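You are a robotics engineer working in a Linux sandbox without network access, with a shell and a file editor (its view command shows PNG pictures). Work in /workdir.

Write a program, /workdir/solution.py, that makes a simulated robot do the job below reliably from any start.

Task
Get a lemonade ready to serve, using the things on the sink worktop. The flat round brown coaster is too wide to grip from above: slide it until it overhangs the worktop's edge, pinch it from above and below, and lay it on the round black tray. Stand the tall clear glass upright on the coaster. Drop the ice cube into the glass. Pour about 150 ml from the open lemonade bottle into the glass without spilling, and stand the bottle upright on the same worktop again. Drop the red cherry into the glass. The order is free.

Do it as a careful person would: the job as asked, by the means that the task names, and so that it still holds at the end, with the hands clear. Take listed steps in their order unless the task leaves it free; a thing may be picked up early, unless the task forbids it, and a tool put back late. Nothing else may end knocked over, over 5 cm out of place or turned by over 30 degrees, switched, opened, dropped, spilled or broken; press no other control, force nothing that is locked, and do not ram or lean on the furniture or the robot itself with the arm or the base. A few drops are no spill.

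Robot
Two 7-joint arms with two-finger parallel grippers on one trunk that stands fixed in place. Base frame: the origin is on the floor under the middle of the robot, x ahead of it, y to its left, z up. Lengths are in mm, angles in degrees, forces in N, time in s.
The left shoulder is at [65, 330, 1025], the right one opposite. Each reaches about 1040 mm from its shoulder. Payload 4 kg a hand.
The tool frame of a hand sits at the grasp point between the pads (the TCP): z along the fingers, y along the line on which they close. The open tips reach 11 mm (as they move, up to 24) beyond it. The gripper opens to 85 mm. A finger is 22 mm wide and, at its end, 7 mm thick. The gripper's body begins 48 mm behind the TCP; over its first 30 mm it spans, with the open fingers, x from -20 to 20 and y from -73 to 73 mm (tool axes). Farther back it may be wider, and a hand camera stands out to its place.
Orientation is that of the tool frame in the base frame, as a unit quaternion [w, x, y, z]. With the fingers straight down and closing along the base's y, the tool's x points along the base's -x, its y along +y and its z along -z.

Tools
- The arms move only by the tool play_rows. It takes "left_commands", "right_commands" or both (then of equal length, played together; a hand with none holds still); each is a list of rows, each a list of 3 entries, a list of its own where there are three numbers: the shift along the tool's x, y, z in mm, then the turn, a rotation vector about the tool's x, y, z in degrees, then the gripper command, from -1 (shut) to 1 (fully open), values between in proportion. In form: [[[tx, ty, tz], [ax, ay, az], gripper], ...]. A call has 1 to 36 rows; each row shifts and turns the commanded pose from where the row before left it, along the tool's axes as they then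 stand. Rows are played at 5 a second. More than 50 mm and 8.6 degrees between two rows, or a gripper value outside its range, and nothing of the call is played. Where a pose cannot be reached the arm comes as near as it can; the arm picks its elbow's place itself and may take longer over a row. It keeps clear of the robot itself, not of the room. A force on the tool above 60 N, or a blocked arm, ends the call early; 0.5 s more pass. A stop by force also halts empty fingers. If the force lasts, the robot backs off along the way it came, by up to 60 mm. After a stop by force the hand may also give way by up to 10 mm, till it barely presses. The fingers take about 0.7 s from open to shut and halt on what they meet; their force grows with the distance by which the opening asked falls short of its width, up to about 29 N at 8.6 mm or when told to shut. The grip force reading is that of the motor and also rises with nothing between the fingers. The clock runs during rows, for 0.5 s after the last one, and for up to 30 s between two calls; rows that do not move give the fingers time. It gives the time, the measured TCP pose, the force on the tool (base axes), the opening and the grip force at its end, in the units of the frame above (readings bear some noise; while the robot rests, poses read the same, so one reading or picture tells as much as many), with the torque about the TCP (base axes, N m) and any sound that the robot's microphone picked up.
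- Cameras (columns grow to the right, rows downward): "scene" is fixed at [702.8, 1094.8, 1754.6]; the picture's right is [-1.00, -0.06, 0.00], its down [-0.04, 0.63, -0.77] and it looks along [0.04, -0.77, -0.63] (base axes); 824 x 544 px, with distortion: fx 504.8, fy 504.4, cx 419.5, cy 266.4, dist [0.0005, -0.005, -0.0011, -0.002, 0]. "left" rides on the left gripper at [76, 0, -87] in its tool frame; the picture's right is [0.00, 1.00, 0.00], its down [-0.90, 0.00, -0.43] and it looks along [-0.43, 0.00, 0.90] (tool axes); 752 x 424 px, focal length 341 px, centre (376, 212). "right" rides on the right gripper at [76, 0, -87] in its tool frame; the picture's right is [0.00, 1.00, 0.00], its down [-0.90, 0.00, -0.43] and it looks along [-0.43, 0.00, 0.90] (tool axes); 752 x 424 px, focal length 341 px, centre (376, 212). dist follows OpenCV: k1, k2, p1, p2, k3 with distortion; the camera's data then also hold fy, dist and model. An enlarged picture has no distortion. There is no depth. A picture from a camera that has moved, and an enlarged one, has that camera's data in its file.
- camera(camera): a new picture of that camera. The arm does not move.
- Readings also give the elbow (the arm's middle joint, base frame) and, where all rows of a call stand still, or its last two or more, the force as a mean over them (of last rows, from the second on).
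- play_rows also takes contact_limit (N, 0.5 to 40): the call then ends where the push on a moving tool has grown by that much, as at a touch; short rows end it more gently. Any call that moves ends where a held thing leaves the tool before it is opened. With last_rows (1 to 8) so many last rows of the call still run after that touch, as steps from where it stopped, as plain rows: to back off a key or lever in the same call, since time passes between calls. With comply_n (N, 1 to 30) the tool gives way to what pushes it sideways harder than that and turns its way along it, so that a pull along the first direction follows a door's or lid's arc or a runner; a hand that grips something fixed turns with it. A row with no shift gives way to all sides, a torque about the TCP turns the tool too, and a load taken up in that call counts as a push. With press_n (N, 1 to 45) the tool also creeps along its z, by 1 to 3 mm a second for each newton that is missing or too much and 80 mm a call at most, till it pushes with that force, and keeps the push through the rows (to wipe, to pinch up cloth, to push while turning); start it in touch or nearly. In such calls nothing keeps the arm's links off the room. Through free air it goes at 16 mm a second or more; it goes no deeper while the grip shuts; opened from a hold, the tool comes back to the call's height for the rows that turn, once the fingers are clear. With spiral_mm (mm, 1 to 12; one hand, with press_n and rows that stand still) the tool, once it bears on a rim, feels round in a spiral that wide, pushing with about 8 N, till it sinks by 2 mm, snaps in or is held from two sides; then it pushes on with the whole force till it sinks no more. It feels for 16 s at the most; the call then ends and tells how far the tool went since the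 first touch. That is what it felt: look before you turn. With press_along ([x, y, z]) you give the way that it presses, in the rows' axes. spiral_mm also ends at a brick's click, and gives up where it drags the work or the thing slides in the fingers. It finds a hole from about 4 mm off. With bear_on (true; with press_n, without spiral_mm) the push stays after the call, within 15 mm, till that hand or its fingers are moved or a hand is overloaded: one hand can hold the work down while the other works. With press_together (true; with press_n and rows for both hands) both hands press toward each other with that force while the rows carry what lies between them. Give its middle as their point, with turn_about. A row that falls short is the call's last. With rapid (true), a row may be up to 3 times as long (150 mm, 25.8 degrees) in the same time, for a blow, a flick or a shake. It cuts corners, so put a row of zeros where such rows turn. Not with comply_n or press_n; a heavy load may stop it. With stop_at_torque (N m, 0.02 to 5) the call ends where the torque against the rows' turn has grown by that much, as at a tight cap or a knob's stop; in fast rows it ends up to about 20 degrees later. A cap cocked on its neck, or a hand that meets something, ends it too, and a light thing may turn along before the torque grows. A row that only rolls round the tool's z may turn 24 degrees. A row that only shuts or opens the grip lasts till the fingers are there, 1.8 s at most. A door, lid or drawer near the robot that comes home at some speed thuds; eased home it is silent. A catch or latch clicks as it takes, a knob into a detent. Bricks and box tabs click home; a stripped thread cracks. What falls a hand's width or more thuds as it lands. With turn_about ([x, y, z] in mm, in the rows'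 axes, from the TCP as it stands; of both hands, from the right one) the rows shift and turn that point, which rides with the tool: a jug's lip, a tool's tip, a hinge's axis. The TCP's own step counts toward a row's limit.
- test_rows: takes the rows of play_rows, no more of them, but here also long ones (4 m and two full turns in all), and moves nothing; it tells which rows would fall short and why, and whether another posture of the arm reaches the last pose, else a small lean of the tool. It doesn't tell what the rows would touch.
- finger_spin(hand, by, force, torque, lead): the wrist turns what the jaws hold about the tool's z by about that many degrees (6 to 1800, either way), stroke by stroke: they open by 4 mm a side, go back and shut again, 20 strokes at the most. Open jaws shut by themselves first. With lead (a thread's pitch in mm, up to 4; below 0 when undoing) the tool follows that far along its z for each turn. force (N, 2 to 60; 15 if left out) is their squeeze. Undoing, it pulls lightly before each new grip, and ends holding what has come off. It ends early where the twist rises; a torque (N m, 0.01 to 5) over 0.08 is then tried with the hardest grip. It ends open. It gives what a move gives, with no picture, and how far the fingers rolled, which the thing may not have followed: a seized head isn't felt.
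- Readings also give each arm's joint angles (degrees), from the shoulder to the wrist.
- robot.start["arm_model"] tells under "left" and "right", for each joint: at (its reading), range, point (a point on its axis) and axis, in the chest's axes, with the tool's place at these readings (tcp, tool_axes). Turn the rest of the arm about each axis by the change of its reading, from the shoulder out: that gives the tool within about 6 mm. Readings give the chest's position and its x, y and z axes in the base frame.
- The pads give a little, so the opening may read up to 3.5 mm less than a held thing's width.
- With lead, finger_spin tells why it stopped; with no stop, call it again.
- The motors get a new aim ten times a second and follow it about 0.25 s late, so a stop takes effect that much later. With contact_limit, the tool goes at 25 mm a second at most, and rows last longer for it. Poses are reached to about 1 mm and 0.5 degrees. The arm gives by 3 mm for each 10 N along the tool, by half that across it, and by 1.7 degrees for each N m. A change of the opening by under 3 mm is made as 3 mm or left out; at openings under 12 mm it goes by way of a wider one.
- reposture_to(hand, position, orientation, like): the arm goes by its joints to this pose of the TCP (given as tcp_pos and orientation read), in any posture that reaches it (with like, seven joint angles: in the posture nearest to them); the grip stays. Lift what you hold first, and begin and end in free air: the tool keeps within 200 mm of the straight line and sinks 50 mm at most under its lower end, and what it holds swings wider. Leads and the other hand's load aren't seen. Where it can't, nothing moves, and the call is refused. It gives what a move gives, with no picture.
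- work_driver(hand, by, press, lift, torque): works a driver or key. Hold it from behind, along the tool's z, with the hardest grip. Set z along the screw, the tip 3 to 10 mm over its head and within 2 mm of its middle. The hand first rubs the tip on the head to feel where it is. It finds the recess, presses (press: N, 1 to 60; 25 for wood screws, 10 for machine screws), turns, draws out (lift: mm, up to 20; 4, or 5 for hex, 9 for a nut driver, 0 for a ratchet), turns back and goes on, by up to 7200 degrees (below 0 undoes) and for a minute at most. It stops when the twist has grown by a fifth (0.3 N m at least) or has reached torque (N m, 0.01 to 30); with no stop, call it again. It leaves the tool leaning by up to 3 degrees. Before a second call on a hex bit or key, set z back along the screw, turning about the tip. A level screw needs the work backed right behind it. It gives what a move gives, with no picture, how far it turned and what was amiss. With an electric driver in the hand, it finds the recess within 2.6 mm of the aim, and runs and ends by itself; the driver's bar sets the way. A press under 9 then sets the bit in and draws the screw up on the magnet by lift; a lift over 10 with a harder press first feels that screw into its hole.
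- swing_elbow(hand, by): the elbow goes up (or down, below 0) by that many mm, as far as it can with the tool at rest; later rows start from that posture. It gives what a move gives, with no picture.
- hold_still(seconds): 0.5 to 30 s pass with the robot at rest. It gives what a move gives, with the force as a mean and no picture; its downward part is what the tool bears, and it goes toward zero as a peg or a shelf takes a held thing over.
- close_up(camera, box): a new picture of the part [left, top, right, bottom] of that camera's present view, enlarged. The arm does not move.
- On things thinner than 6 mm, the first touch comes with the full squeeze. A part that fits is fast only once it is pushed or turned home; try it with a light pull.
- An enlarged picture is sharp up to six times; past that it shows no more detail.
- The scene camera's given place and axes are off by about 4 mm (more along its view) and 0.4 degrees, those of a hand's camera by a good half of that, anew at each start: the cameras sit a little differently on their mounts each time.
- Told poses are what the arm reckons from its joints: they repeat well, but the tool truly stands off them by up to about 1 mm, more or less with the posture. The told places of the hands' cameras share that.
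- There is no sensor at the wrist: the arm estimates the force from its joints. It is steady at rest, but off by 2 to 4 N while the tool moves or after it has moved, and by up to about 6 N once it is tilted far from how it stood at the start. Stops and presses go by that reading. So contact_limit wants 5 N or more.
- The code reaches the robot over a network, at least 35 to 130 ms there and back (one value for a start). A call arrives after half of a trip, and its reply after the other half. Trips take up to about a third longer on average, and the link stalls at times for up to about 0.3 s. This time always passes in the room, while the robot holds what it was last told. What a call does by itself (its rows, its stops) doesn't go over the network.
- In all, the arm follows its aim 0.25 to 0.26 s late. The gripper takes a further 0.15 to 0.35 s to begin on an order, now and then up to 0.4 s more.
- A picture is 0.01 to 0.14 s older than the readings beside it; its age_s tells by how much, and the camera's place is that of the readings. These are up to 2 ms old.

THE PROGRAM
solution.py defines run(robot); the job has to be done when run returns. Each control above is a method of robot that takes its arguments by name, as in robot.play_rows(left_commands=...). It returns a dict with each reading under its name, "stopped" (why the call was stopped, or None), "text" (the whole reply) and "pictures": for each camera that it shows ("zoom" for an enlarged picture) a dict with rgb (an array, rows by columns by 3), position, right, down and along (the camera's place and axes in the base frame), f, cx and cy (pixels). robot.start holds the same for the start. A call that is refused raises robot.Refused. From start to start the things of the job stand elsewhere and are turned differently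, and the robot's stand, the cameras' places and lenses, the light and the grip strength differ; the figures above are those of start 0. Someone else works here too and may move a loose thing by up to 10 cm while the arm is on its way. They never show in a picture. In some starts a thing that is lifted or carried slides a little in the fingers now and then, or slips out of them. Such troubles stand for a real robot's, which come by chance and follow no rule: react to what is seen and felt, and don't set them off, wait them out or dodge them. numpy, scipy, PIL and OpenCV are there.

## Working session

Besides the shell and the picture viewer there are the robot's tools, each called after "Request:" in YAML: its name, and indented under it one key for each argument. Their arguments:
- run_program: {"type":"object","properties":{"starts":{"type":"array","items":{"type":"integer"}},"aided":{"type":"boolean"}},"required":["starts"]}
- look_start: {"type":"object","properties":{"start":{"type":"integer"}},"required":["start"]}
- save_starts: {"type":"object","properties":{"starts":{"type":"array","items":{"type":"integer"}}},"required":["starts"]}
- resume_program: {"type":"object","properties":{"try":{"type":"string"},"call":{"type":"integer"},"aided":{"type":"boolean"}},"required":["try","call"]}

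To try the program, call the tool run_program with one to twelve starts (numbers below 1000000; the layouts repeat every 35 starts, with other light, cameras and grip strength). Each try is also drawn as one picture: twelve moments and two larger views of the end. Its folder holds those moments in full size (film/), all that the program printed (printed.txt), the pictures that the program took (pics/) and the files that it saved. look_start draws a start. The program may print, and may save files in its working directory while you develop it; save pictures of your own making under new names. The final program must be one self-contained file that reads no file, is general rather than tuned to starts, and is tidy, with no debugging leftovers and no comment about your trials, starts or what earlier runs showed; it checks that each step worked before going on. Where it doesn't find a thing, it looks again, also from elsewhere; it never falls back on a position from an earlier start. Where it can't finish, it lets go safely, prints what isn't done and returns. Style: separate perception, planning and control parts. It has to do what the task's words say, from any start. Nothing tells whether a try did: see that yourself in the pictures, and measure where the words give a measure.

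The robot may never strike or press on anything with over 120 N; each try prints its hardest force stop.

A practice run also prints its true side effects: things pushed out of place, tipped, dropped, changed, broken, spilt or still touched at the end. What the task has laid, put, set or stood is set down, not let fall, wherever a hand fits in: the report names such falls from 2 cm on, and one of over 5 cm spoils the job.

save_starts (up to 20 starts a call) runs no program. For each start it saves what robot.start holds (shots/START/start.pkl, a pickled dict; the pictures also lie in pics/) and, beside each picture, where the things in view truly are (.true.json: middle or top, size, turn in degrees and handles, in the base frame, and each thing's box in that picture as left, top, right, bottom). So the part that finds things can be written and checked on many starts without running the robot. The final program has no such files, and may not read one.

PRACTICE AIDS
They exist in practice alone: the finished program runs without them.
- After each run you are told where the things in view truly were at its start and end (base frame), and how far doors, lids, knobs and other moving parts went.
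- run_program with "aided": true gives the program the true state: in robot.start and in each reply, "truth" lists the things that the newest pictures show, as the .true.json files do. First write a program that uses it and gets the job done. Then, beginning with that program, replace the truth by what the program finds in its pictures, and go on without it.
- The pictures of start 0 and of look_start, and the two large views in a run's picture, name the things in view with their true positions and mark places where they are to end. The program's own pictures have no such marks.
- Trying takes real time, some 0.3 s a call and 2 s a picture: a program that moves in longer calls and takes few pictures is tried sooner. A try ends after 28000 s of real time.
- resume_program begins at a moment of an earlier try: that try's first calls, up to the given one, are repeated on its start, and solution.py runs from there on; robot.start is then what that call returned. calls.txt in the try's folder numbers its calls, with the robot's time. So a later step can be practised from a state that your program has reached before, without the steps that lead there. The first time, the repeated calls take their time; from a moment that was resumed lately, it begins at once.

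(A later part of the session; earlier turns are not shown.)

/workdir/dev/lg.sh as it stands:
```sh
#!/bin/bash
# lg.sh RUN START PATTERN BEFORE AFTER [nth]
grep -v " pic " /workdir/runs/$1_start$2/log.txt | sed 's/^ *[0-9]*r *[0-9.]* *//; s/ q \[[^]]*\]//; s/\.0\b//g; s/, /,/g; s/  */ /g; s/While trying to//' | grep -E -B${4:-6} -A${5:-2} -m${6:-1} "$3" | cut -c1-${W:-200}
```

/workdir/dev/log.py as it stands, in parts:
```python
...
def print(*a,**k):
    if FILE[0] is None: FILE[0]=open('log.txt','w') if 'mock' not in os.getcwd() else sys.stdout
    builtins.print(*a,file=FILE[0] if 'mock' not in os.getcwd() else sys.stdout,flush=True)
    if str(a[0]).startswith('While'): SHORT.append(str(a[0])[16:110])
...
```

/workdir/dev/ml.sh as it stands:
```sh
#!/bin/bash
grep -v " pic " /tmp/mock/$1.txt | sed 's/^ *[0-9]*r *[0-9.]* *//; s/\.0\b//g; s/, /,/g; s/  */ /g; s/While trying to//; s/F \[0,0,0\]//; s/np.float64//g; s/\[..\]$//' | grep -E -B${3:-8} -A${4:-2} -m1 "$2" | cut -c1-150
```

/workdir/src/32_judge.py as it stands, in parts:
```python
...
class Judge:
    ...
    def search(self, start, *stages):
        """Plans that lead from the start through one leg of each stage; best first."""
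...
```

Request:
run_program:
  starts: [106,108,109,110,112,113,114,116,117,118,120,131]

```text
start 106: the program ran to its end; ended at 458 s after 321 calls; force stops 0; side effects: none; picture: runs/021_start106/film.png
truly, at the start (base frame, mm): coaster middle [641.0, -342.0, 913.0], turned -108.0 degrees; round tray middle [720.0, 50.0, 922.0], turned 180.0 degrees; tall glass middle [588.0, -205.0, 985.0], turned 107.0 degrees; ice cube middle [573.0, 474.0, 922.0], turned 170.0 degrees; lemonade bottle middle [678.0, 361.0, 1026.0], turned -29.0 degrees; right sink unit worktop top [788.0, 90.0, 910.0], turned -90.0 degrees; cocktail cherry middle [560.0, -130.0, 919.0], turned 180.0 degrees
truly, at the end (base frame, mm): coaster middle [727.0, 49.0, 917.0], turned -119.0 degrees; round tray middle [720.0, 50.0, 922.0], turned 180.0 degrees; tall glass middle [725.0, 50.0, 995.0], turned 81.0 degrees; lemonade bottle middle [678.0, 360.0, 1026.0], turned -99.0 degrees; right sink unit worktop top [788.0, 90.0, 910.0], turned -90.0 degrees; lid middle [850.0, 400.0, 918.0], turned 180.0 degrees
truly, parts that move: spray bottle trigger turns from 0 (shut) to 20 (open) degrees: -0 at the start, -0 to -0 on the way, -0 at the end; sink unit cupboard door turns from 0 (shut) to 94 (open) degrees: 0 at the start, 0 to 0 on the way, 0 at the end
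UNDONE; []; ml 149; clock 458

start 108: the program ran to its end; ended at 395 s after 319 calls; force stops 0; side effects: none; picture: runs/021_start108/film.png
truly, at the start (base frame, mm): coaster middle [534.0, -479.0, 913.0], turned 0.0 degrees; round tray middle [720.0, -50.0, 922.0], turned 180.0 degrees; tall glass middle [802.0, -306.0, 985.0], turned -15.0 degrees; ice cube middle [642.0, 280.0, 922.0], turned 47.0 degrees; lemonade bottle middle [792.0, 380.0, 1026.0], turned 156.0 degrees; right sink unit worktop top [788.0, -10.0, 910.0], turned -90.0 degrees; cocktail cherry middle [560.0, -230.0, 919.0], turned 180.0 degrees
truly, at the end (base frame, mm): coaster middle [722.0, -47.0, 917.0], turned 9.0 degrees; round tray middle [720.0, -50.0, 922.0], turned 180.0 degrees; tall glass middle [719.0, -46.0, 995.0], turned 41.0 degrees; lemonade bottle middle [799.0, 378.0, 1026.0], turned 156.0 degrees; right sink unit worktop top [788.0, -10.0, 910.0], turned -90.0 degrees; lid middle [850.0, 300.0, 918.0], turned 180.0 degrees; washing-up liquid middle [998.0, 90.0, 1022.0], turned -100.0 degrees
truly, parts that move: spray bottle trigger turns from 0 (shut) to 20 (open) degrees: -0 at the start, -0 to -0 on the way, -0 at the end
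UNDONE; []; ml 150; clock 395

start 109: the program ran to its end; ended at 634 s after 400 calls; force stops 0; side effects: none; picture: runs/021_start109/film.png
truly, at the start (base frame, mm): coaster middle [182.0, -715.0, 913.0], turned 174.0 degrees; round tray middle [544.0, -474.0, 922.0], turned 135.0 degrees; tall glass middle [445.0, -911.0, 985.0], turned 61.0 degrees; ice cube middle [427.0, -283.0, 922.0], turned -133.0 degrees; lemonade bottle middle [908.0, -185.0, 1026.0], turned 2.0 degrees; right sink unit worktop top [621.0, -493.0, 910.0], turned -135.0 degrees; cocktail cherry middle [304.0, -488.0, 919.0], turned 135.0 degrees
truly, at the end (base frame, mm): coaster middle [548.0, -469.0, 917.0], turned -129.0 degrees; round tray middle [545.0, -474.0, 922.0], turned 135.0 degrees; tall glass middle [546.0, -467.0, 995.0], turned 172.0 degrees; lemonade bottle middle [908.0, -183.0, 1026.0], turned -31.0 degrees; right sink unit worktop top [621.0, -493.0, 910.0], turned -135.0 degrees; lid middle [884.0, -318.0, 918.0], turned 135.0 degrees; washing-up liquid middle [840.0, -571.0, 1022.0], turned -145.0 degrees
truly, parts that move: spray bottle trigger turns from 0 (shut) to 20 (open) degrees: -0 at the start, -0 to -0 on the way, -0 at the end; sink unit cupboard door turns from 0 (shut) to 94 (open) degrees: 0 at the start, 0 to 0 on the way, 0 at the end
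UNDONE; []; ml 146; clock 634; stand the bottle on the worktop: the right hand has no way to go on.; stand the bottle on the worktop: the right hand has no way to go on.; stand the bottle on the worktop: the right hand has no way to go on.; stand the bottle on the worktop: the right hand has no way to go on.; stand the bottle on the worktop: the right hand has no way to go on.; stand the bottle on the worktop: the right hand has no way to go on.

start 110: the program ran to its end; ended at 397 s after 229 calls; force stops 0; side effects: tray was pushed out of place; picture: runs/021_start110/film.png
truly, at the start (base frame, mm): coaster middle [624.0, -229.0, 913.0], turned 148.0 degrees; round tray middle [720.0, 50.0, 922.0], turned 180.0 degrees; tall glass middle [810.0, -311.0, 985.0], turned -133.0 degrees; ice cube middle [782.0, 284.0, 922.0], turned -84.0 degrees; lemonade bottle middle [518.0, 434.0, 1026.0], turned 46.0 degrees; right sink unit worktop top [788.0, 91.0, 910.0], turned -90.0 degrees; cocktail cherry middle [560.0, -130.0, 919.0], turned -180.0 degrees
truly, at the end (base frame, mm): coaster middle [754.0, 204.0, 917.0], turned 132.0 degrees; round tray middle [749.0, 208.0, 922.0], turned 172.0 degrees; tall glass middle [688.0, 3.0, 985.0], turned -106.0 degrees; ice cube middle [816.0, 382.0, 922.0], turned -106.0 degrees; lemonade bottle middle [518.0, 434.0, 1026.0], turned 46.0 degrees; right sink unit worktop top [788.0, 91.0, 910.0], turned -90.0 degrees; cocktail cherry middle [560.0, -130.0, 919.0], turned -180.0 degrees; lid middle [850.0, 400.0, 918.0], turned -180.0 degrees; washing-up liquid middle [998.0, 191.0, 1022.0], turned -100.0 degrees; spray bottle middle [988.0, -109.0, 1045.0], turned -120.0 degrees
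truly, parts that move: spray bottle trigger turns from 0 (shut) to 20 (open) degrees: -0 at the start, -0 to -0 on the way, -0 at the end; sink unit cupboard door turns from 0 (shut) to 94 (open) degrees: 0 at the start, 0 to 0 on the way, 0 at the end
UNDONE; ['lay the coaster on the tray', 'stand the glass on the coaster', 'drop the ice into the glass', 'drop the cherry into the glass', 'pour the lemonade']; ml 0; clock 396; stand the glass on the coaster: no way was found to take the glass.; stand the glass on the coaster: no way was found to take the glass.; stand the glass on the coaster: no way was found to take the glass.; stand the glass on the coaster: no way was found to take the glass.; stand the glass on the coaster: no way was found to take the glass.; stand the glass on the coaster: no way was found to take the glass.

start 112: the program ran to its end; ended at 834 s after 568 calls; force stops 0; side effects: none; picture: runs/021_start112/film.png
truly, at the start (base frame, mm): coaster middle [695.0, -215.0, 913.0], turned 8.0 degrees; round tray middle [820.0, 50.0, 922.0], turned 180.0 degrees; tall glass middle [702.0, -343.0, 985.0], turned -9.0 degrees; ice cube middle [727.0, 362.0, 922.0], turned 28.0 degrees; lemonade bottle middle [613.0, 283.0, 1026.0], turned 171.0 degrees; right sink unit worktop top [888.0, 90.0, 910.0], turned -90.0 degrees; cocktail cherry middle [660.0, -130.0, 919.0], turned 180.0 degrees
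truly, at the end (base frame, mm): coaster middle [824.0, 54.0, 917.0], turned 67.0 degrees; round tray middle [820.0, 50.0, 922.0], turned 180.0 degrees; tall glass middle [828.0, 56.0, 995.0], turned 52.0 degrees; lemonade bottle middle [612.0, 280.0, 1026.0], turned 179.0 degrees; right sink unit worktop top [888.0, 90.0, 910.0], turned -90.0 degrees
truly, parts that move: spray bottle trigger turns from 0 (shut) to 20 (open) degrees: -0 at the start, -0 to -0 on the way, -0 at the end; sink unit cupboard door turns from 0 (shut) to 94 (open) degrees: 0 at the start, 0 to 0 on the way, 0 at the end
UNDONE; []; ml 156; clock 834; drop the ice into the glass: the ice is not in sight.; drop the ice into the glass: the ice or something near it is not where it was.

start 113: the program ran to its end; ended at 547 s after 355 calls; force stops 0; side effects: none; picture: runs/021_start113/film.png
truly, at the start (base frame, mm): coaster middle [647.0, -214.0, 913.0], turned 82.0 degrees; round tray middle [720.0, 50.0, 922.0], turned 180.0 degrees; tall glass middle [959.0, -305.0, 985.0], turned -76.0 degrees; ice cube middle [805.0, 387.0, 922.0], turned -161.0 degrees; lemonade bottle middle [582.0, 434.0, 1026.0], turned -144.0 degrees; right sink unit worktop top [788.0, 91.0, 910.0], turned -90.0 degrees; cocktail cherry middle [560.0, -130.0, 919.0], turned -180.0 degrees
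truly, at the end (base frame, mm): coaster middle [718.0, 48.0, 917.0], turned 68.0 degrees; round tray middle [720.0, 50.0, 922.0], turned -180.0 degrees; tall glass middle [717.0, 47.0, 995.0], turned -48.0 degrees; lemonade bottle middle [583.0, 434.0, 1026.0], turned -138.0 degrees; right sink unit worktop top [788.0, 91.0, 910.0], turned -90.0 degrees; lid middle [850.0, 400.0, 918.0], turned -180.0 degrees
truly, parts that move: spray bottle trigger turns from 0 (shut) to 20 (open) degrees: -0 at the start, -0 to -0 on the way, -0 at the end; sink unit cupboard door turns from 0 (shut) to 94 (open) degrees: 0 at the start, 0 to 0 on the way, 0 at the end
UNDONE; []; ml 146; clock 546; drop the ice into the glass: the fingers shut to 0 mm and did not hold the ice.; drop the ice into the glass: the ice is not in sight.; drop the ice into the glass: the ice or something near it is not where it was.; pour the lemonade: reposture_to was refused: it found no way there; nothing moved.

start 114: the program ran to its end; ended at 472 s after 343 calls; force stops 0; side effects: none; picture: runs/021_start114/film.png
truly, at the start (base frame, mm): coaster middle [644.0, -297.0, 913.0], turned -4.0 degrees; round tray middle [770.0, 50.0, 922.0], turned 180.0 degrees; tall glass middle [802.0, -349.0, 985.0], turned -87.0 degrees; ice cube middle [608.0, 486.0, 922.0], turned -97.0 degrees; lemonade bottle middle [818.0, 325.0, 1026.0], turned 103.0 degrees; right sink unit worktop top [838.0, 90.0, 910.0], turned -90.0 degrees; cocktail cherry middle [610.0, -130.0, 919.0], turned 180.0 degrees
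truly, at the end (base frame, mm): coaster middle [772.0, 50.0, 917.0], turned -12.0 degrees; round tray middle [770.0, 50.0, 922.0], turned 180.0 degrees; tall glass middle [774.0, 49.0, 995.0], turned -74.0 degrees; lemonade bottle middle [819.0, 327.0, 1026.0], turned 105.0 degrees; right sink unit worktop top [838.0, 90.0, 910.0], turned -90.0 degrees; lid middle [900.0, 400.0, 918.0], turned 180.0 degrees; washing-up liquid middle [1048.0, 190.0, 1022.0], turned -100.0 degrees
truly, parts that move: spray bottle trigger turns from 0 (shut) to 20 (open) degrees: -0 at the start, -0 to -0 on the way, -0 at the end; sink unit cupboard door turns from 0 (shut) to 94 (open) degrees: 0 at the start, 0 to 0 on the way, 0 at the end
UNDONE; []; ml 151; clock 472; pour the lemonade: reposture_to was refused: it found no way there; nothing moved.; pour the lemonade: the bottle is not in sight.

start 116: the program ran to its end; ended at 454 s after 331 calls; force stops 0; side effects: none; picture: runs/021_start116/film.png
truly, at the start (base frame, mm): coaster middle [799.0, -464.0, 913.0], turned 12.0 degrees; round tray middle [820.0, 0.0, 922.0], turned 180.0 degrees; tall glass middle [865.0, -249.0, 985.0], turned 100.0 degrees; ice cube middle [739.0, 350.0, 922.0], turned -103.0 degrees; lemonade bottle middle [661.0, 484.0, 1026.0], turned 39.0 degrees; right sink unit worktop top [888.0, 40.0, 910.0], turned -90.0 degrees; cocktail cherry middle [660.0, -180.0, 919.0], turned 180.0 degrees
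truly, at the end (base frame, mm): coaster middle [824.0, -3.0, 917.0], turned 5.0 degrees; round tray middle [820.0, 0.0, 922.0], turned 180.0 degrees; tall glass middle [824.0, 0.0, 995.0], turned 117.0 degrees; lemonade bottle middle [662.0, 484.0, 1026.0], turned 28.0 degrees; right sink unit worktop top [888.0, 40.0, 910.0], turned -90.0 degrees
truly, parts that move: spray bottle trigger turns from 0 (shut) to 20 (open) degrees: -0 at the start, -0 to -0 on the way, -0 at the end; sink unit cupboard door turns from 0 (shut) to 94 (open) degrees: 0 at the start, 0 to 0 on the way, 0 at the end
UNDONE; []; ml 145; clock 454; drop the cherry into the glass: the fingers shut to 17 mm and did not hold the cherry.; drop the cherry into the glass: the cherry or something near it is not where it was.

start 117: the program ran to its end; ended at 497 s after 351 calls; force stops 0; side effects: none; picture: runs/021_start117/film.png
truly, at the start (base frame, mm): coaster middle [530.0, -494.0, 913.0], turned 156.0 degrees; round tray middle [720.0, -50.0, 922.0], turned 180.0 degrees; tall glass middle [810.0, -497.0, 985.0], turned 59.0 degrees; ice cube middle [600.0, 199.0, 922.0], turned 101.0 degrees; lemonade bottle middle [709.0, 437.0, 1026.0], turned 177.0 degrees; right sink unit worktop top [788.0, -9.0, 910.0], turned -90.0 degrees; cocktail cherry middle [560.0, -230.0, 919.0], turned -180.0 degrees
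truly, at the end (base frame, mm): coaster middle [722.0, -47.0, 917.0], turned 163.0 degrees; round tray middle [720.0, -50.0, 922.0], turned -180.0 degrees; tall glass middle [721.0, -47.0, 995.0], turned 115.0 degrees; lemonade bottle middle [714.0, 435.0, 1026.0], turned 126.0 degrees; right sink unit worktop top [788.0, -9.0, 910.0], turned -90.0 degrees; lid middle [850.0, 300.0, 918.0], turned -180.0 degrees
truly, parts that move: spray bottle trigger turns from 0 (shut) to 20 (open) degrees: -0 at the start, -0 to -0 on the way, -0 at the end; sink unit cupboard door turns from 0 (shut) to 94 (open) degrees: 0 at the start, 0 to 0 on the way, 0 at the end
UNDONE; []; ml 155; clock 496; drop the cherry into the glass: the cherry is not in sight.

start 118: the program ran to its end; ended at 435 s after 313 calls; force stops 0; side effects: none; picture: runs/021_start118/film.png
truly, at the start (base frame, mm): coaster middle [544.0, -241.0, 913.0], turned 95.0 degrees; round tray middle [720.0, 150.0, 922.0], turned 180.0 degrees; tall glass middle [969.0, -220.0, 985.0], turned -112.0 degrees; ice cube middle [629.0, 459.0, 922.0], turned -143.0 degrees; lemonade bottle middle [692.0, 570.0, 1026.0], turned -146.0 degrees; right sink unit worktop top [788.0, 190.0, 910.0], turned -90.0 degrees; cocktail cherry middle [560.0, -30.0, 919.0], turned 180.0 degrees
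truly, at the end (base frame, mm): coaster middle [727.0, 162.0, 917.0], turned 167.0 degrees; round tray middle [720.0, 150.0, 922.0], turned 180.0 degrees; tall glass middle [728.0, 165.0, 995.0], turned -83.0 degrees; lemonade bottle middle [692.0, 570.0, 1026.0], turned -135.0 degrees; right sink unit worktop top [788.0, 190.0, 910.0], turned -90.0 degrees; lid middle [850.0, 500.0, 918.0], turned 180.0 degrees
truly, parts that move: spray bottle trigger turns from 0 (shut) to 20 (open) degrees: -0 at the start, -0 to -0 on the way, -0 at the end; sink unit cupboard door turns from 0 (shut) to 94 (open) degrees: 0 at the start, 0 to 0 on the way, 0 at the end
UNDONE; []; ml 145; clock 435; lay the coaster on the tray: the coaster or something near it is not where it was.; drop the ice into the glass: reposture_to was refused: it found no way there; nothing moved.

start 120: the program ran to its end; ended at 434 s after 324 calls; force stops 0; side effects: none; picture: runs/021_start120/film.png
truly, at the start (base frame, mm): coaster middle [711.0, -321.0, 913.0], turned -13.0 degrees; round tray middle [720.0, 0.0, 922.0], turned 180.0 degrees; tall glass middle [841.0, -427.0, 985.0], turned -36.0 degrees; ice cube middle [594.0, 306.0, 922.0], turned 107.0 degrees; lemonade bottle middle [521.0, 373.0, 1026.0], turned -96.0 degrees; right sink unit worktop top [788.0, 40.0, 910.0], turned -90.0 degrees; cocktail cherry middle [560.0, -180.0, 919.0], turned 180.0 degrees
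truly, at the end (base frame, mm): coaster middle [718.0, 0.0, 917.0], turned -16.0 degrees; round tray middle [720.0, 0.0, 922.0], turned 180.0 degrees; tall glass middle [717.0, -1.0, 995.0], turned -2.0 degrees; lemonade bottle middle [520.0, 371.0, 1026.0], turned -101.0 degrees; right sink unit worktop top [788.0, 40.0, 910.0], turned -90.0 degrees
truly, parts that move: spray bottle trigger turns from 0 (shut) to 20 (open) degrees: -0 at the start, -0 to -0 on the way, -0 at the end; sink unit cupboard door turns from 0 (shut) to 94 (open) degrees: 0 at the start, 0 to 0 on the way, 0 at the end
UNDONE; []; ml 151; clock 433

start 131: the program ran to its end; ended at 700 s after 436 calls; force stops 0; side effects: none; picture: runs/021_start131/film.png
truly, at the start (base frame, mm): coaster middle [407.0, -810.0, 913.0], turned -140.0 degrees; round tray middle [580.0, -509.0, 922.0], turned 135.0 degrees; tall glass middle [355.0, -950.0, 985.0], turned -44.0 degrees; ice cube middle [607.0, -235.0, 922.0], turned 102.0 degrees; lemonade bottle middle [800.0, -316.0, 1026.0], turned -103.0 degrees; right sink unit worktop top [657.0, -528.0, 910.0], turned -135.0 degrees; cocktail cherry middle [339.0, -523.0, 919.0], turned 135.0 degrees
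truly, at the end (base frame, mm): coaster middle [585.0, -508.0, 917.0], turned -112.0 degrees; round tray middle [580.0, -509.0, 922.0], turned 135.0 degrees; tall glass middle [585.0, -508.0, 995.0], turned 23.0 degrees; lemonade bottle middle [799.0, -316.0, 1026.0], turned -95.0 degrees; right sink unit worktop top [657.0, -528.0, 910.0], turned -135.0 degrees; lid middle [919.0, -354.0, 918.0], turned 135.0 degrees; washing-up liquid middle [876.0, -606.0, 1022.0], turned -145.0 degrees
truly, parts that move: spray bottle trigger turns from 0 (shut) to 20 (open) degrees: -0 at the start, -0 to -0 on the way, -0 at the end; sink unit cupboard door turns from 0 (shut) to 94 (open) degrees: 0 at the start, 0 to 0 on the way, 0 at the end
UNDONE; []; ml 155; clock 699; pour the lemonade: the right hand has no way to go on.; pour the lemonade: the right hand has no way to go on.; pour the lemonade: no way was found to tip the bottle over the glass and watch it.; pour the lemonade: no way was found to tip the bottle over the glass and watch it.; pour the lemonade: no way was found to tip the bottle over the glass and watch it.; pour the lemonade: the right hand has no way to go on.
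```

```bash
cd /workdir; dev/lg.sh 021 110 "survey" 2 75 1
```

```text
133.7 l play 17 [690,397,1022] F [-2,2,2] w 85.2 0 
 inspect 27 ice [791. 282. 910.] True 0.47 0.40 [778,290,910]
 survey tray [723,48,910]; bottle 0.55 0.14 [518,433,910]; coaster 0.68 0.28 [622,-231,910]; cherry 0.70 0.21 [560,-132,910]; cap 0.74 0.21 [851,399,910]; glass 0.53 0.41 [806,-315,910]; ice 0.47 0.40
137.4 l play 6 [689,398,1267] F [-2,1,-1] w 85.2 0 
148.1 l repo 0 [290,658,1270] F [1,3,-2] w 85.2 0.1 
152.6 r play 13 [560,-231,1065] F [0,0,-3] w 55.2 0 
 look 29 approach:coaster 0.69 0.22 err [622,-232,910]
154.7 r play 4 [621,-232,994] F [0,2,-2] w 55.2 0 
 look 31 approach:coaster 0.69 0.21 err [623,-231,910]
156.6 r play 4 [691,-232,960] F [0,2,-1] w 55.2 0 
 look 33 approach:coaster 0.56 0.16 err [624,-230,910]
158.2 r play 2 [692,-231,945] F [0,2,-1] w 55.2 0.1 
160.5 r play 9 [692,-231,932] F [-1,2,2] w 55.2 0.4 stopped in row 8 (right hand): the force on the tool changed by as much as was asked; the commanded pose now l ["stopped in row 8 (right hand): the 
161.3 r play 1 [691,-231,933] F [-1,2,0] w 55.2 0.1 
165.3 r play 13 [540,-230,934] F [2,0,-2] w 55.2 0.1 
167.7 r play 9 [499,-229,1045] F [1,1,-3] w 55.2 0.1 
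 look 35 draw_coaster_to_edge:coaster 0.81 0.17 err [491,-231,910]
171 r play 6 [420,-248,1270] F [1,2,-3] w 85.2 0.1 
186.4 r repo 0 [290,-658,1270] F [0,2,-2] w 85.2 0.1 
195.1 l repo 0 [399,-215,1270] F [-1,4,0] w 85.2 0 
196.9 l play 6 [399,-213,1033] F [-2,3,1] w 50.4 0.1 
 look 37 approach:coaster 0.42 0.20 err [494,-229,910]
200.1 l play 9 [430,-217,912] F [-3,2,0] w 50.4 0.1 
202.1 l play 7 [447,-220,913] F [-3,3,0] w 50.4 0.1 
203.9 l play 1 [447,-220,913] F [-2,3,2] w 6 40.6 
205.6 l play 4 [446,-220,993] F [-2,2,0] w 6 39.7 
209.7 l play 16 [655,77,1047] F [-1,1,0] w 6 39.9 
 look 39 lay_coaster:tray 0.38 0.34 err [721,46,910]
212.2 l play 7 [701,57,982] F [-1,0,-1] w 6 40.5 
213.4 l play 1 [701,57,981] F [-1,1,-1] w 26 0.2 
216.6 l play 13 [662,74,949] F [0,1,0] w 26 0 
219 l play 5 [626,88,1058] F [-1,1,0] w 26 0 
 look 41 lay_coaster:coaster 0.81 0.31 err [725,45,914]
229.8 l play 5 [626,90,1269] F [-1,0,0] w 85.2 0.1 
244.4 l repo 0 [289,657,1269] F [0,0,-2] w 85.2 0.1 
252.2 r repo 0 [583,-286,1270] F [2,0,0] w 85.2 0 
254.1 r play 6 [663,-280,1024] F [0,2,0] w 85.2 0.1 
 look 43 approach:glass 0.62 0.21 err [802,-314,910]
256.1 r play 3 [716,-294,1014] F [0,3,-1] w 85.2 0.1 
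 look 45 approach:glass 0.66 0.22 err [803,-314,910]
257.6 r play 2 [741,-299,1010] F [1,2,0] w 85.2 0.1 
 look 47 approach:glass 0.70 0.22 err [804,-314,910]
259.1 r play 1 [763,-305,1006] F [0,2,0] w 85.2 0.1 
 look 49 approach:glass 0.73 0.22 err [804,-315,910]
260.4 r play 1 [784,-310,1002] F [0,1,0] w 85.2 0 
 look 51 approach:glass 0.68 0.24 err [804,-314,910]
261.9 r play 2 [805,-315,998] F [-1,1,-1] w 85.2 0 
263.8 r play 1 [805,-314,998] F [0,2,-1] w 62 41.2 
265.3 r play 3 [804,-314,1064] F [2,2,-4] w 62 41.2 
268.1 r play 10 [674,-168,1067] F [1,0,3] w 63.2 41.8 
 slide 53 [0. 0. 0.] False
 look 54 stand:coaster 0.65 0.26 err [725,40,914]
271.3 r play 9 [725,41,1064] F [0,0,1] w 62.8 42.1 
272.9 r play 29 [726,42,1064] F [1,1,0] w 62.8 42.1 stopped in row 5 (right hand): the force on the tool changed by as much as was asked; the commanded pose now l ["stopped in row 5 (right hand): the 
274.4 r play 29 [726,41,1064] F [2,1,1] w 62.8 41.9 stopped in row 5 (right hand): the force on the tool changed by as much as was asked; the commanded pose now l ["stopped in row 5 (right hand): the 
275.7 r play 1 [726,40,1064] F [1,0,0] w 84.8 0.1 
277.7 r play 7 [614,-22,1098] F [2,1,0] w 84.8 0.1 
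 look 56 stand:coaster 0.30 0.30 err [725,40,914] MOVED glass [-43. -45. -6.] err [681,-4,914]
 stand the glass on the coaster: the coaster is not in sight.
283.2 r play 17 [291,-658,1274] F [1,1,-3] w 84.8 0.1 
290.3 l play 26 [588,41,1008] F [-3,1,0] w 85.2 0.2 
293.8 l play 6 [587,41,1270] F [-2,2,0] w 85.2 0.1 
302.2 l repo 0 [628,137,1269] F [-1,-1,0] w 85.2 0 
304.2 l play 6 [629,139,1007] F [-1,0,0] w 85.2 0 
307.2 l play 6 [629,138,1270] F [-1,1,0] w 85.2 0.1 
315.8 l repo 0 [496,34,1270] F [-1,1,-2] w 85.2 0.1 
317.8 l play 7 [627,-55,1007] F [0,2,0] w 85.2 0 
320.5 l play 4 [595,-6,1006] F [0,1,-2] w 85.2 0 
 inspect 64 coaster [725. 40. 914.] False 0.29 0.26 
323.5 l play 8 [520,-33,1108] F [0,2,-2] w 85.2 0 
325.6 l play 5 [521,-32,1218] F [-1,1,-1] w 85.2 0.1 
327.9 l play 7 [406,236,1239] F [0,-1,0] w 85.2 0.1 
330.2 l play 4 [457,248,1248] F [-3,3,-1] w 85.2 0 
331.9 l play 1 [457,248,1270] F [-1,2,-2] w 85.2 0.1 
340.7 l repo 0 [459,549,1269] F [-1,1,0] w 85.2 0.1 
341.7 l play 1 [458,548,1249] F [-1,2,1] w 85.2 0 
343.9 l play 3 [423,550,1243] F [1,2,0] w 85.2 0.1 
347.9 l play 12 [290,657,1271] F [0,-1,-2] w 85.2 0.1 
```

View /workdir/runs/021_start110/film.png

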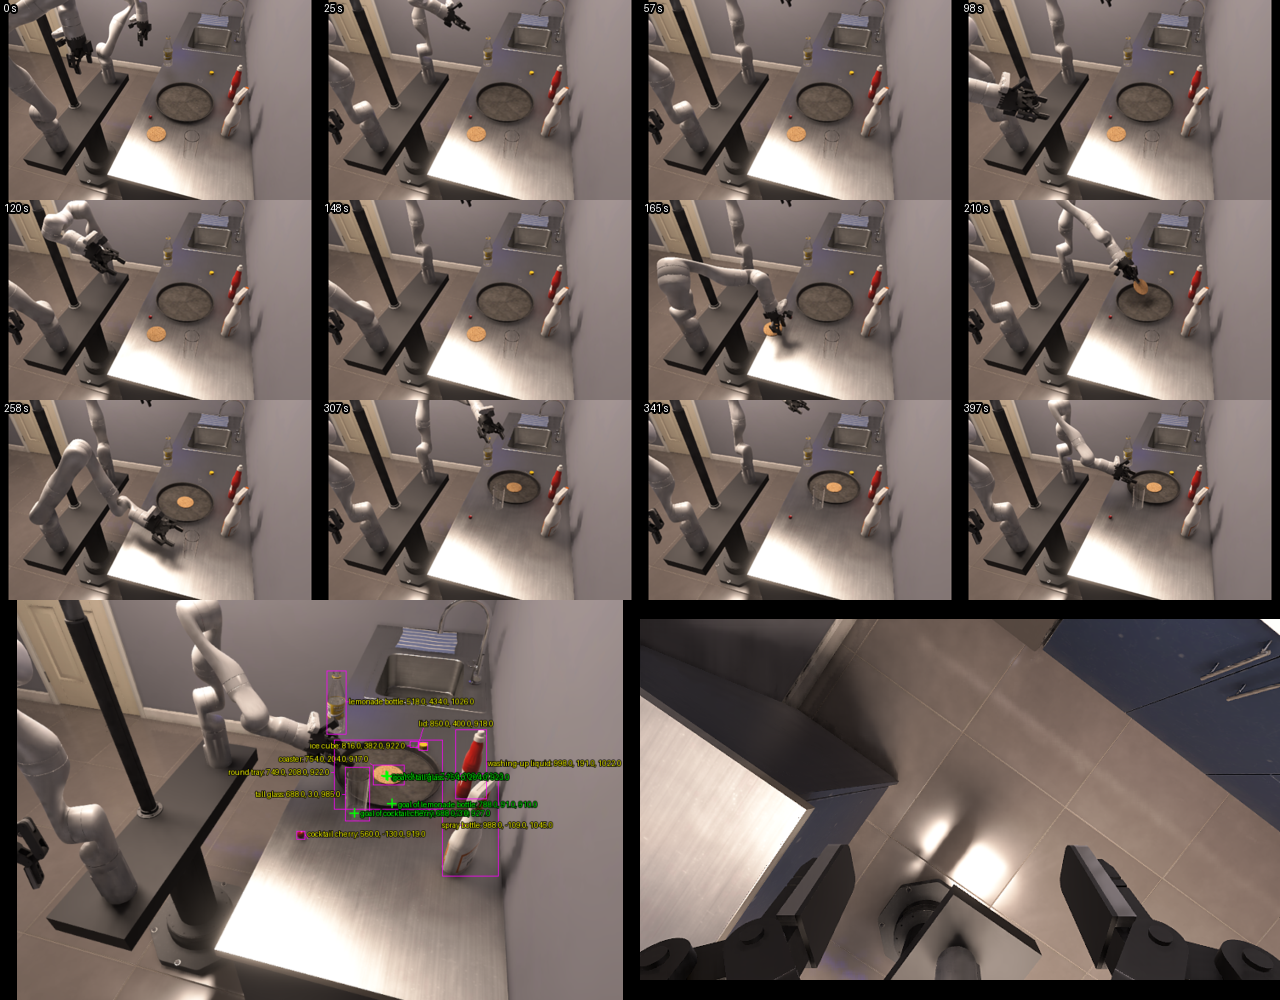

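```bash
cd /workdir && python dev/ds.py 021_start110 2 0.9 51 53 54 56; sed -n '/263\./,/276\./p' runs/021_start110/calls.txt | cut -c1-260 | head -30; grep -h -B3 -A1 " slide " runs/021_*/log.txt | grep -v " pic " | sed 's/^ *[0-9]*r *[0-9.]* *//; s/ q \[[^]]*\]//' | cut -c1-100 | grep -v look
```

```text
138 263.8 s play_rows
139 264.1 s test_rows
140 265.3 s play_rows
141 268.1 s play_rows
142 268.2 s camera
143 268.4 s camera
144 268.7 s close_up
145 271.3 s play_rows
146 272.9 s play_rows
147 274.4 s play_rows
148 275.7 s play_rows
149 277.7 s play_rows
150 277.8 s camera
151 278.0 s close_up
152 278.6 s test_rows
153 283.2 s play_rows
154 283.5 s test_rows
155 290.3 s play_rows
156 290.4 s test_rows
157 290.5 s camera
158 290.7 s close_up
159 293.8 s play_rows
160 302.2 s reposture_to
161 304.2 s play_rows
162 304.3 s test_rows
163 304.4 s camera
164 304.7 s close_up
165 307.2 s play_rows
166 315.8 s reposture_to
167 317.8 s play_rows
223.0 r play  3 [584, -206, 1064] F [-3, 2, -4] w 60.8 20.4   
224.9 r play  7 [672, -163, 1063] F [-2, 1, -4] w 60.8 20.0   
      slide 47 [ 0. -0. -0.] True
--
186.9 r play  3 [802, -306, 1064] F [-2, -1, -5] w 61.2 19.7   
190.2 r play 13 [722, -266, 1064] F [0, -1, -6] w 61.2 19.7   
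      slide 47 [-0. -0. -0.] True
--
261.2 r play  3 [445, -910, 1064] F [-1, 0, -4] w 62.0 35.0   
266.9 r play 25 [477, -676, 1063] F [-1, 1, -5] w 62.0 35.2   
      slide 47 [ 0. -0.  0.] True
--
265.3 r play  3 [804, -314, 1064] F [2, 2, -4] w 62.0 41.2   
268.1 r play 10 [674, -168, 1067] F [1, 0, 3] w 63.2 41.8   
      slide 53 [0. 0. 0.] False
--
499.2 r play  3 [699, -342, 1064] F [2, 3, -4] w 61.2 27.4   
502.4 r play 13 [761, -156, 1064] F [3, 2, -6] w 60.8 26.4   
      slide 107 [-7. -0.  1.] True
--
228.7 r play  3 [959, -304, 1065] F [3, 1, 4] w 60.7 39.9   
232.1 r play 14 [669, -166, 1064] F [2, 0, 2] w 60.7 40.0   
      slide 47 [-1.  0.  0.] True
--
213.5 r play  3 [803, -350, 1063] F [-1, 2, -5] w 60.8 33.8   
215.9 r play  9 [718, -162, 1064] F [-2, 2, -4] w 60.8 33.3   
      slide 47 [-0. -0.  0.] True
--
189.3 r play  3 [864, -251, 1062] F [-1, -1, -2] w 62.1 33.3   
191.2 r play  6 [748, -208, 1063] F [-2, -1, -2] w 62.1 33.3   
      slide 45 [0. 0. 0.] False
--
198.2 r play  3 [812, -496, 1065] F [-4, -2, -6] w 61.6 40.3   
201.4 r play 13 [721, -266, 1065] F [-1, -4, -5] w 61.6 40.5   
      slide 45 [ 0. -0. -0.] True
--
175.4 r play  3 [969, -222, 1064] F [1, -3, -1] w 62.0 33.5   
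179.5 r play 14 [700, -57, 1064] F [1, -3, -1] w 62.0 33.5   
      slide 49 [ 0. -0.  0.] True
--
214.0 r play  3 [840, -426, 1063] F [0, -1, -2] w 61.1 37.1   
217.1 r play 12 [657, -210, 1064] F [2, -1, -2] w 61.1 37.2   
      slide 49 [0. 0. 0.] True
--
219.1 r play  3 [357, -951, 1075] F [1, -5, -5] w 61.4 34.2   
222.6 r play 15 [440, -671, 1076] F [1, -4, -3] w 61.4 34.5   
      slide 47 [-3.  0.  1.] True
```

View /workdir/dev/v.png

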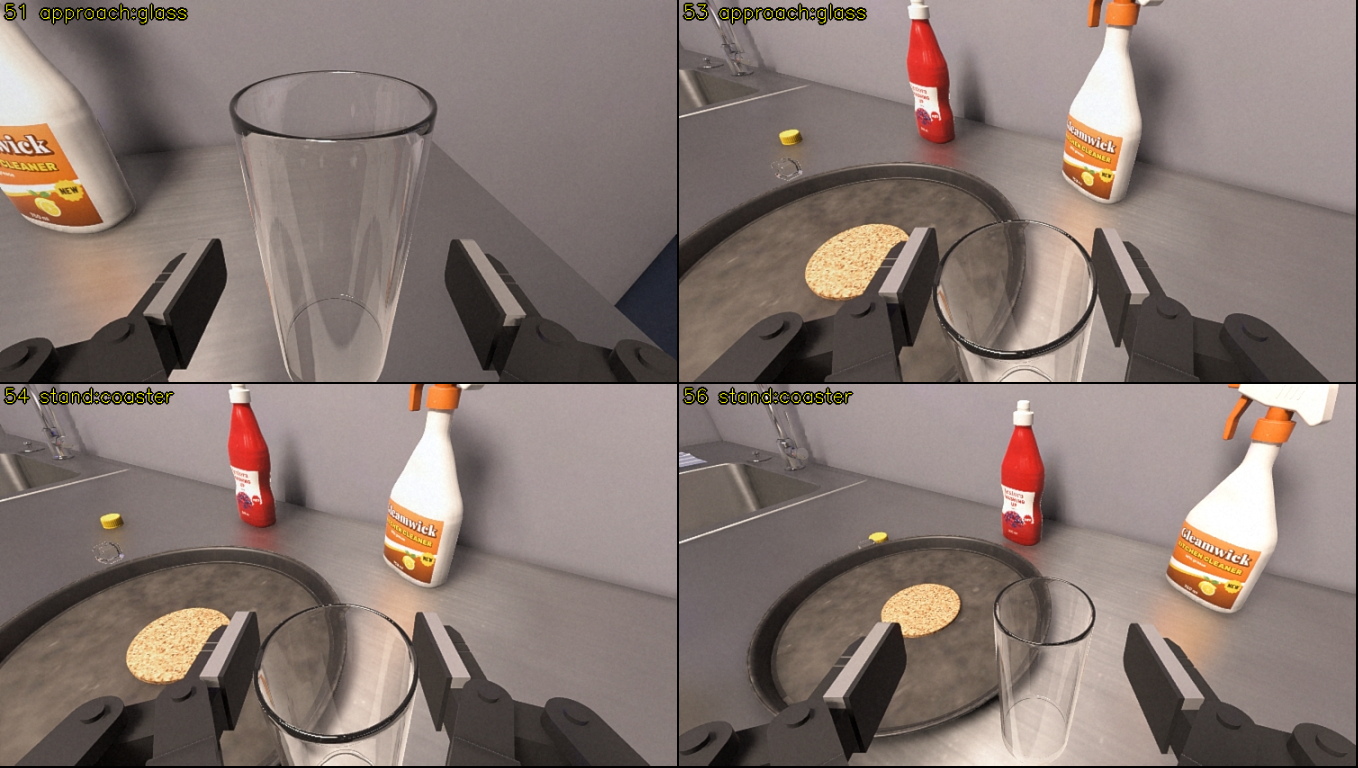

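```bash
cd /workdir; ls runs | wc -l; for f in runs/0*/log.txt; do python3 - $f <<'E'
import re,sys
f=sys.argv[1];last={}
for l in open(f):
    m=re.search(r'([\d.]+) ([lr]) (play|hold) *(\d+) (\[.*?\]) .* w ([\d.]+) .*\] (glass|bottle|ice|cherry|coaster)\[(-?\d+), (-?\d+), (-?\d+)\] t(\S+)',l)
    if m:
        n=m[7];v=[int(m[k]) for k in (8,9,10)]
        if n in last and max(abs(a-b) for a,b in zip(v,last[n][0]))>5 and float(m[1])-last[n][1]<12: print(f[5:-8],n,m[1],'rows',m[4],m[5],'w',last[n][2],m[6],last[n][0],v,m[11])
        last[n]=(v,float(m[1]),m[6])
E
done 2>&1 | head -60
```

```text
73
012_start0 bottle 359.5 rows 19 [764, 584, 1079] w 85.1 56.0 [-1, 1, 3] [-2, 0, 9] 0
012_start0 cherry 593.0 rows 15 [614, -34, 1043] w 85.1 17.1 [-1, -1, -2] [-77, -87, -102] 130
012_start26 coaster 168.0 rows 16 [552, -522, 1060] w 5.9 0.0 [3, 6, -4] [-56, -24, -106] 0
012_start3 coaster 141.1 rows 16 [696, -60, 1000] w 6.0 0.0 [0, 1, -3] [1, 14, -47] 0
020_start0 bottle 222.1 rows 19 [807, 148, 1077] w 57.1 58.5 [1, 1, -4] [2, 0, -16] 0
020_start0 bottle 225.6 rows 12 [801, 139, 1070] w 58.5 58.5 [2, 0, -16] [1, 0, 0] 45
020_start10 bottle 331.6 rows 5 [796, 99, 1053] w 57.6 57.6 [-4, 1, 2] [-10, -1, 4] 60
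020_start2 glass 153.4 rows 10 [813, 45, 1066] w 60.8 60.8 [3, 2, -7] [3, 2, 1] 1
020_start22 coaster 144.4 rows 22 [749, -74, 1048] w 6.0 6.0 [2, -3, -1] [7, -1, -7] 41
020_start26 coaster 366.4 rows 17 [508, -543, 1176] w 5.9 5.9 [4, -3, 0] [7, 2, -8] 41
020_start30 coaster 146.1 rows 16 [655, 30, 1047] w 6.0 6.0 [9, -1, 2] [8, -1, -4] 40
020_start6 cherry 272.0 rows 15 [549, 408, 1073] w 19.6 19.6 [5, -2, -1] [2, -1, 5] 67
```

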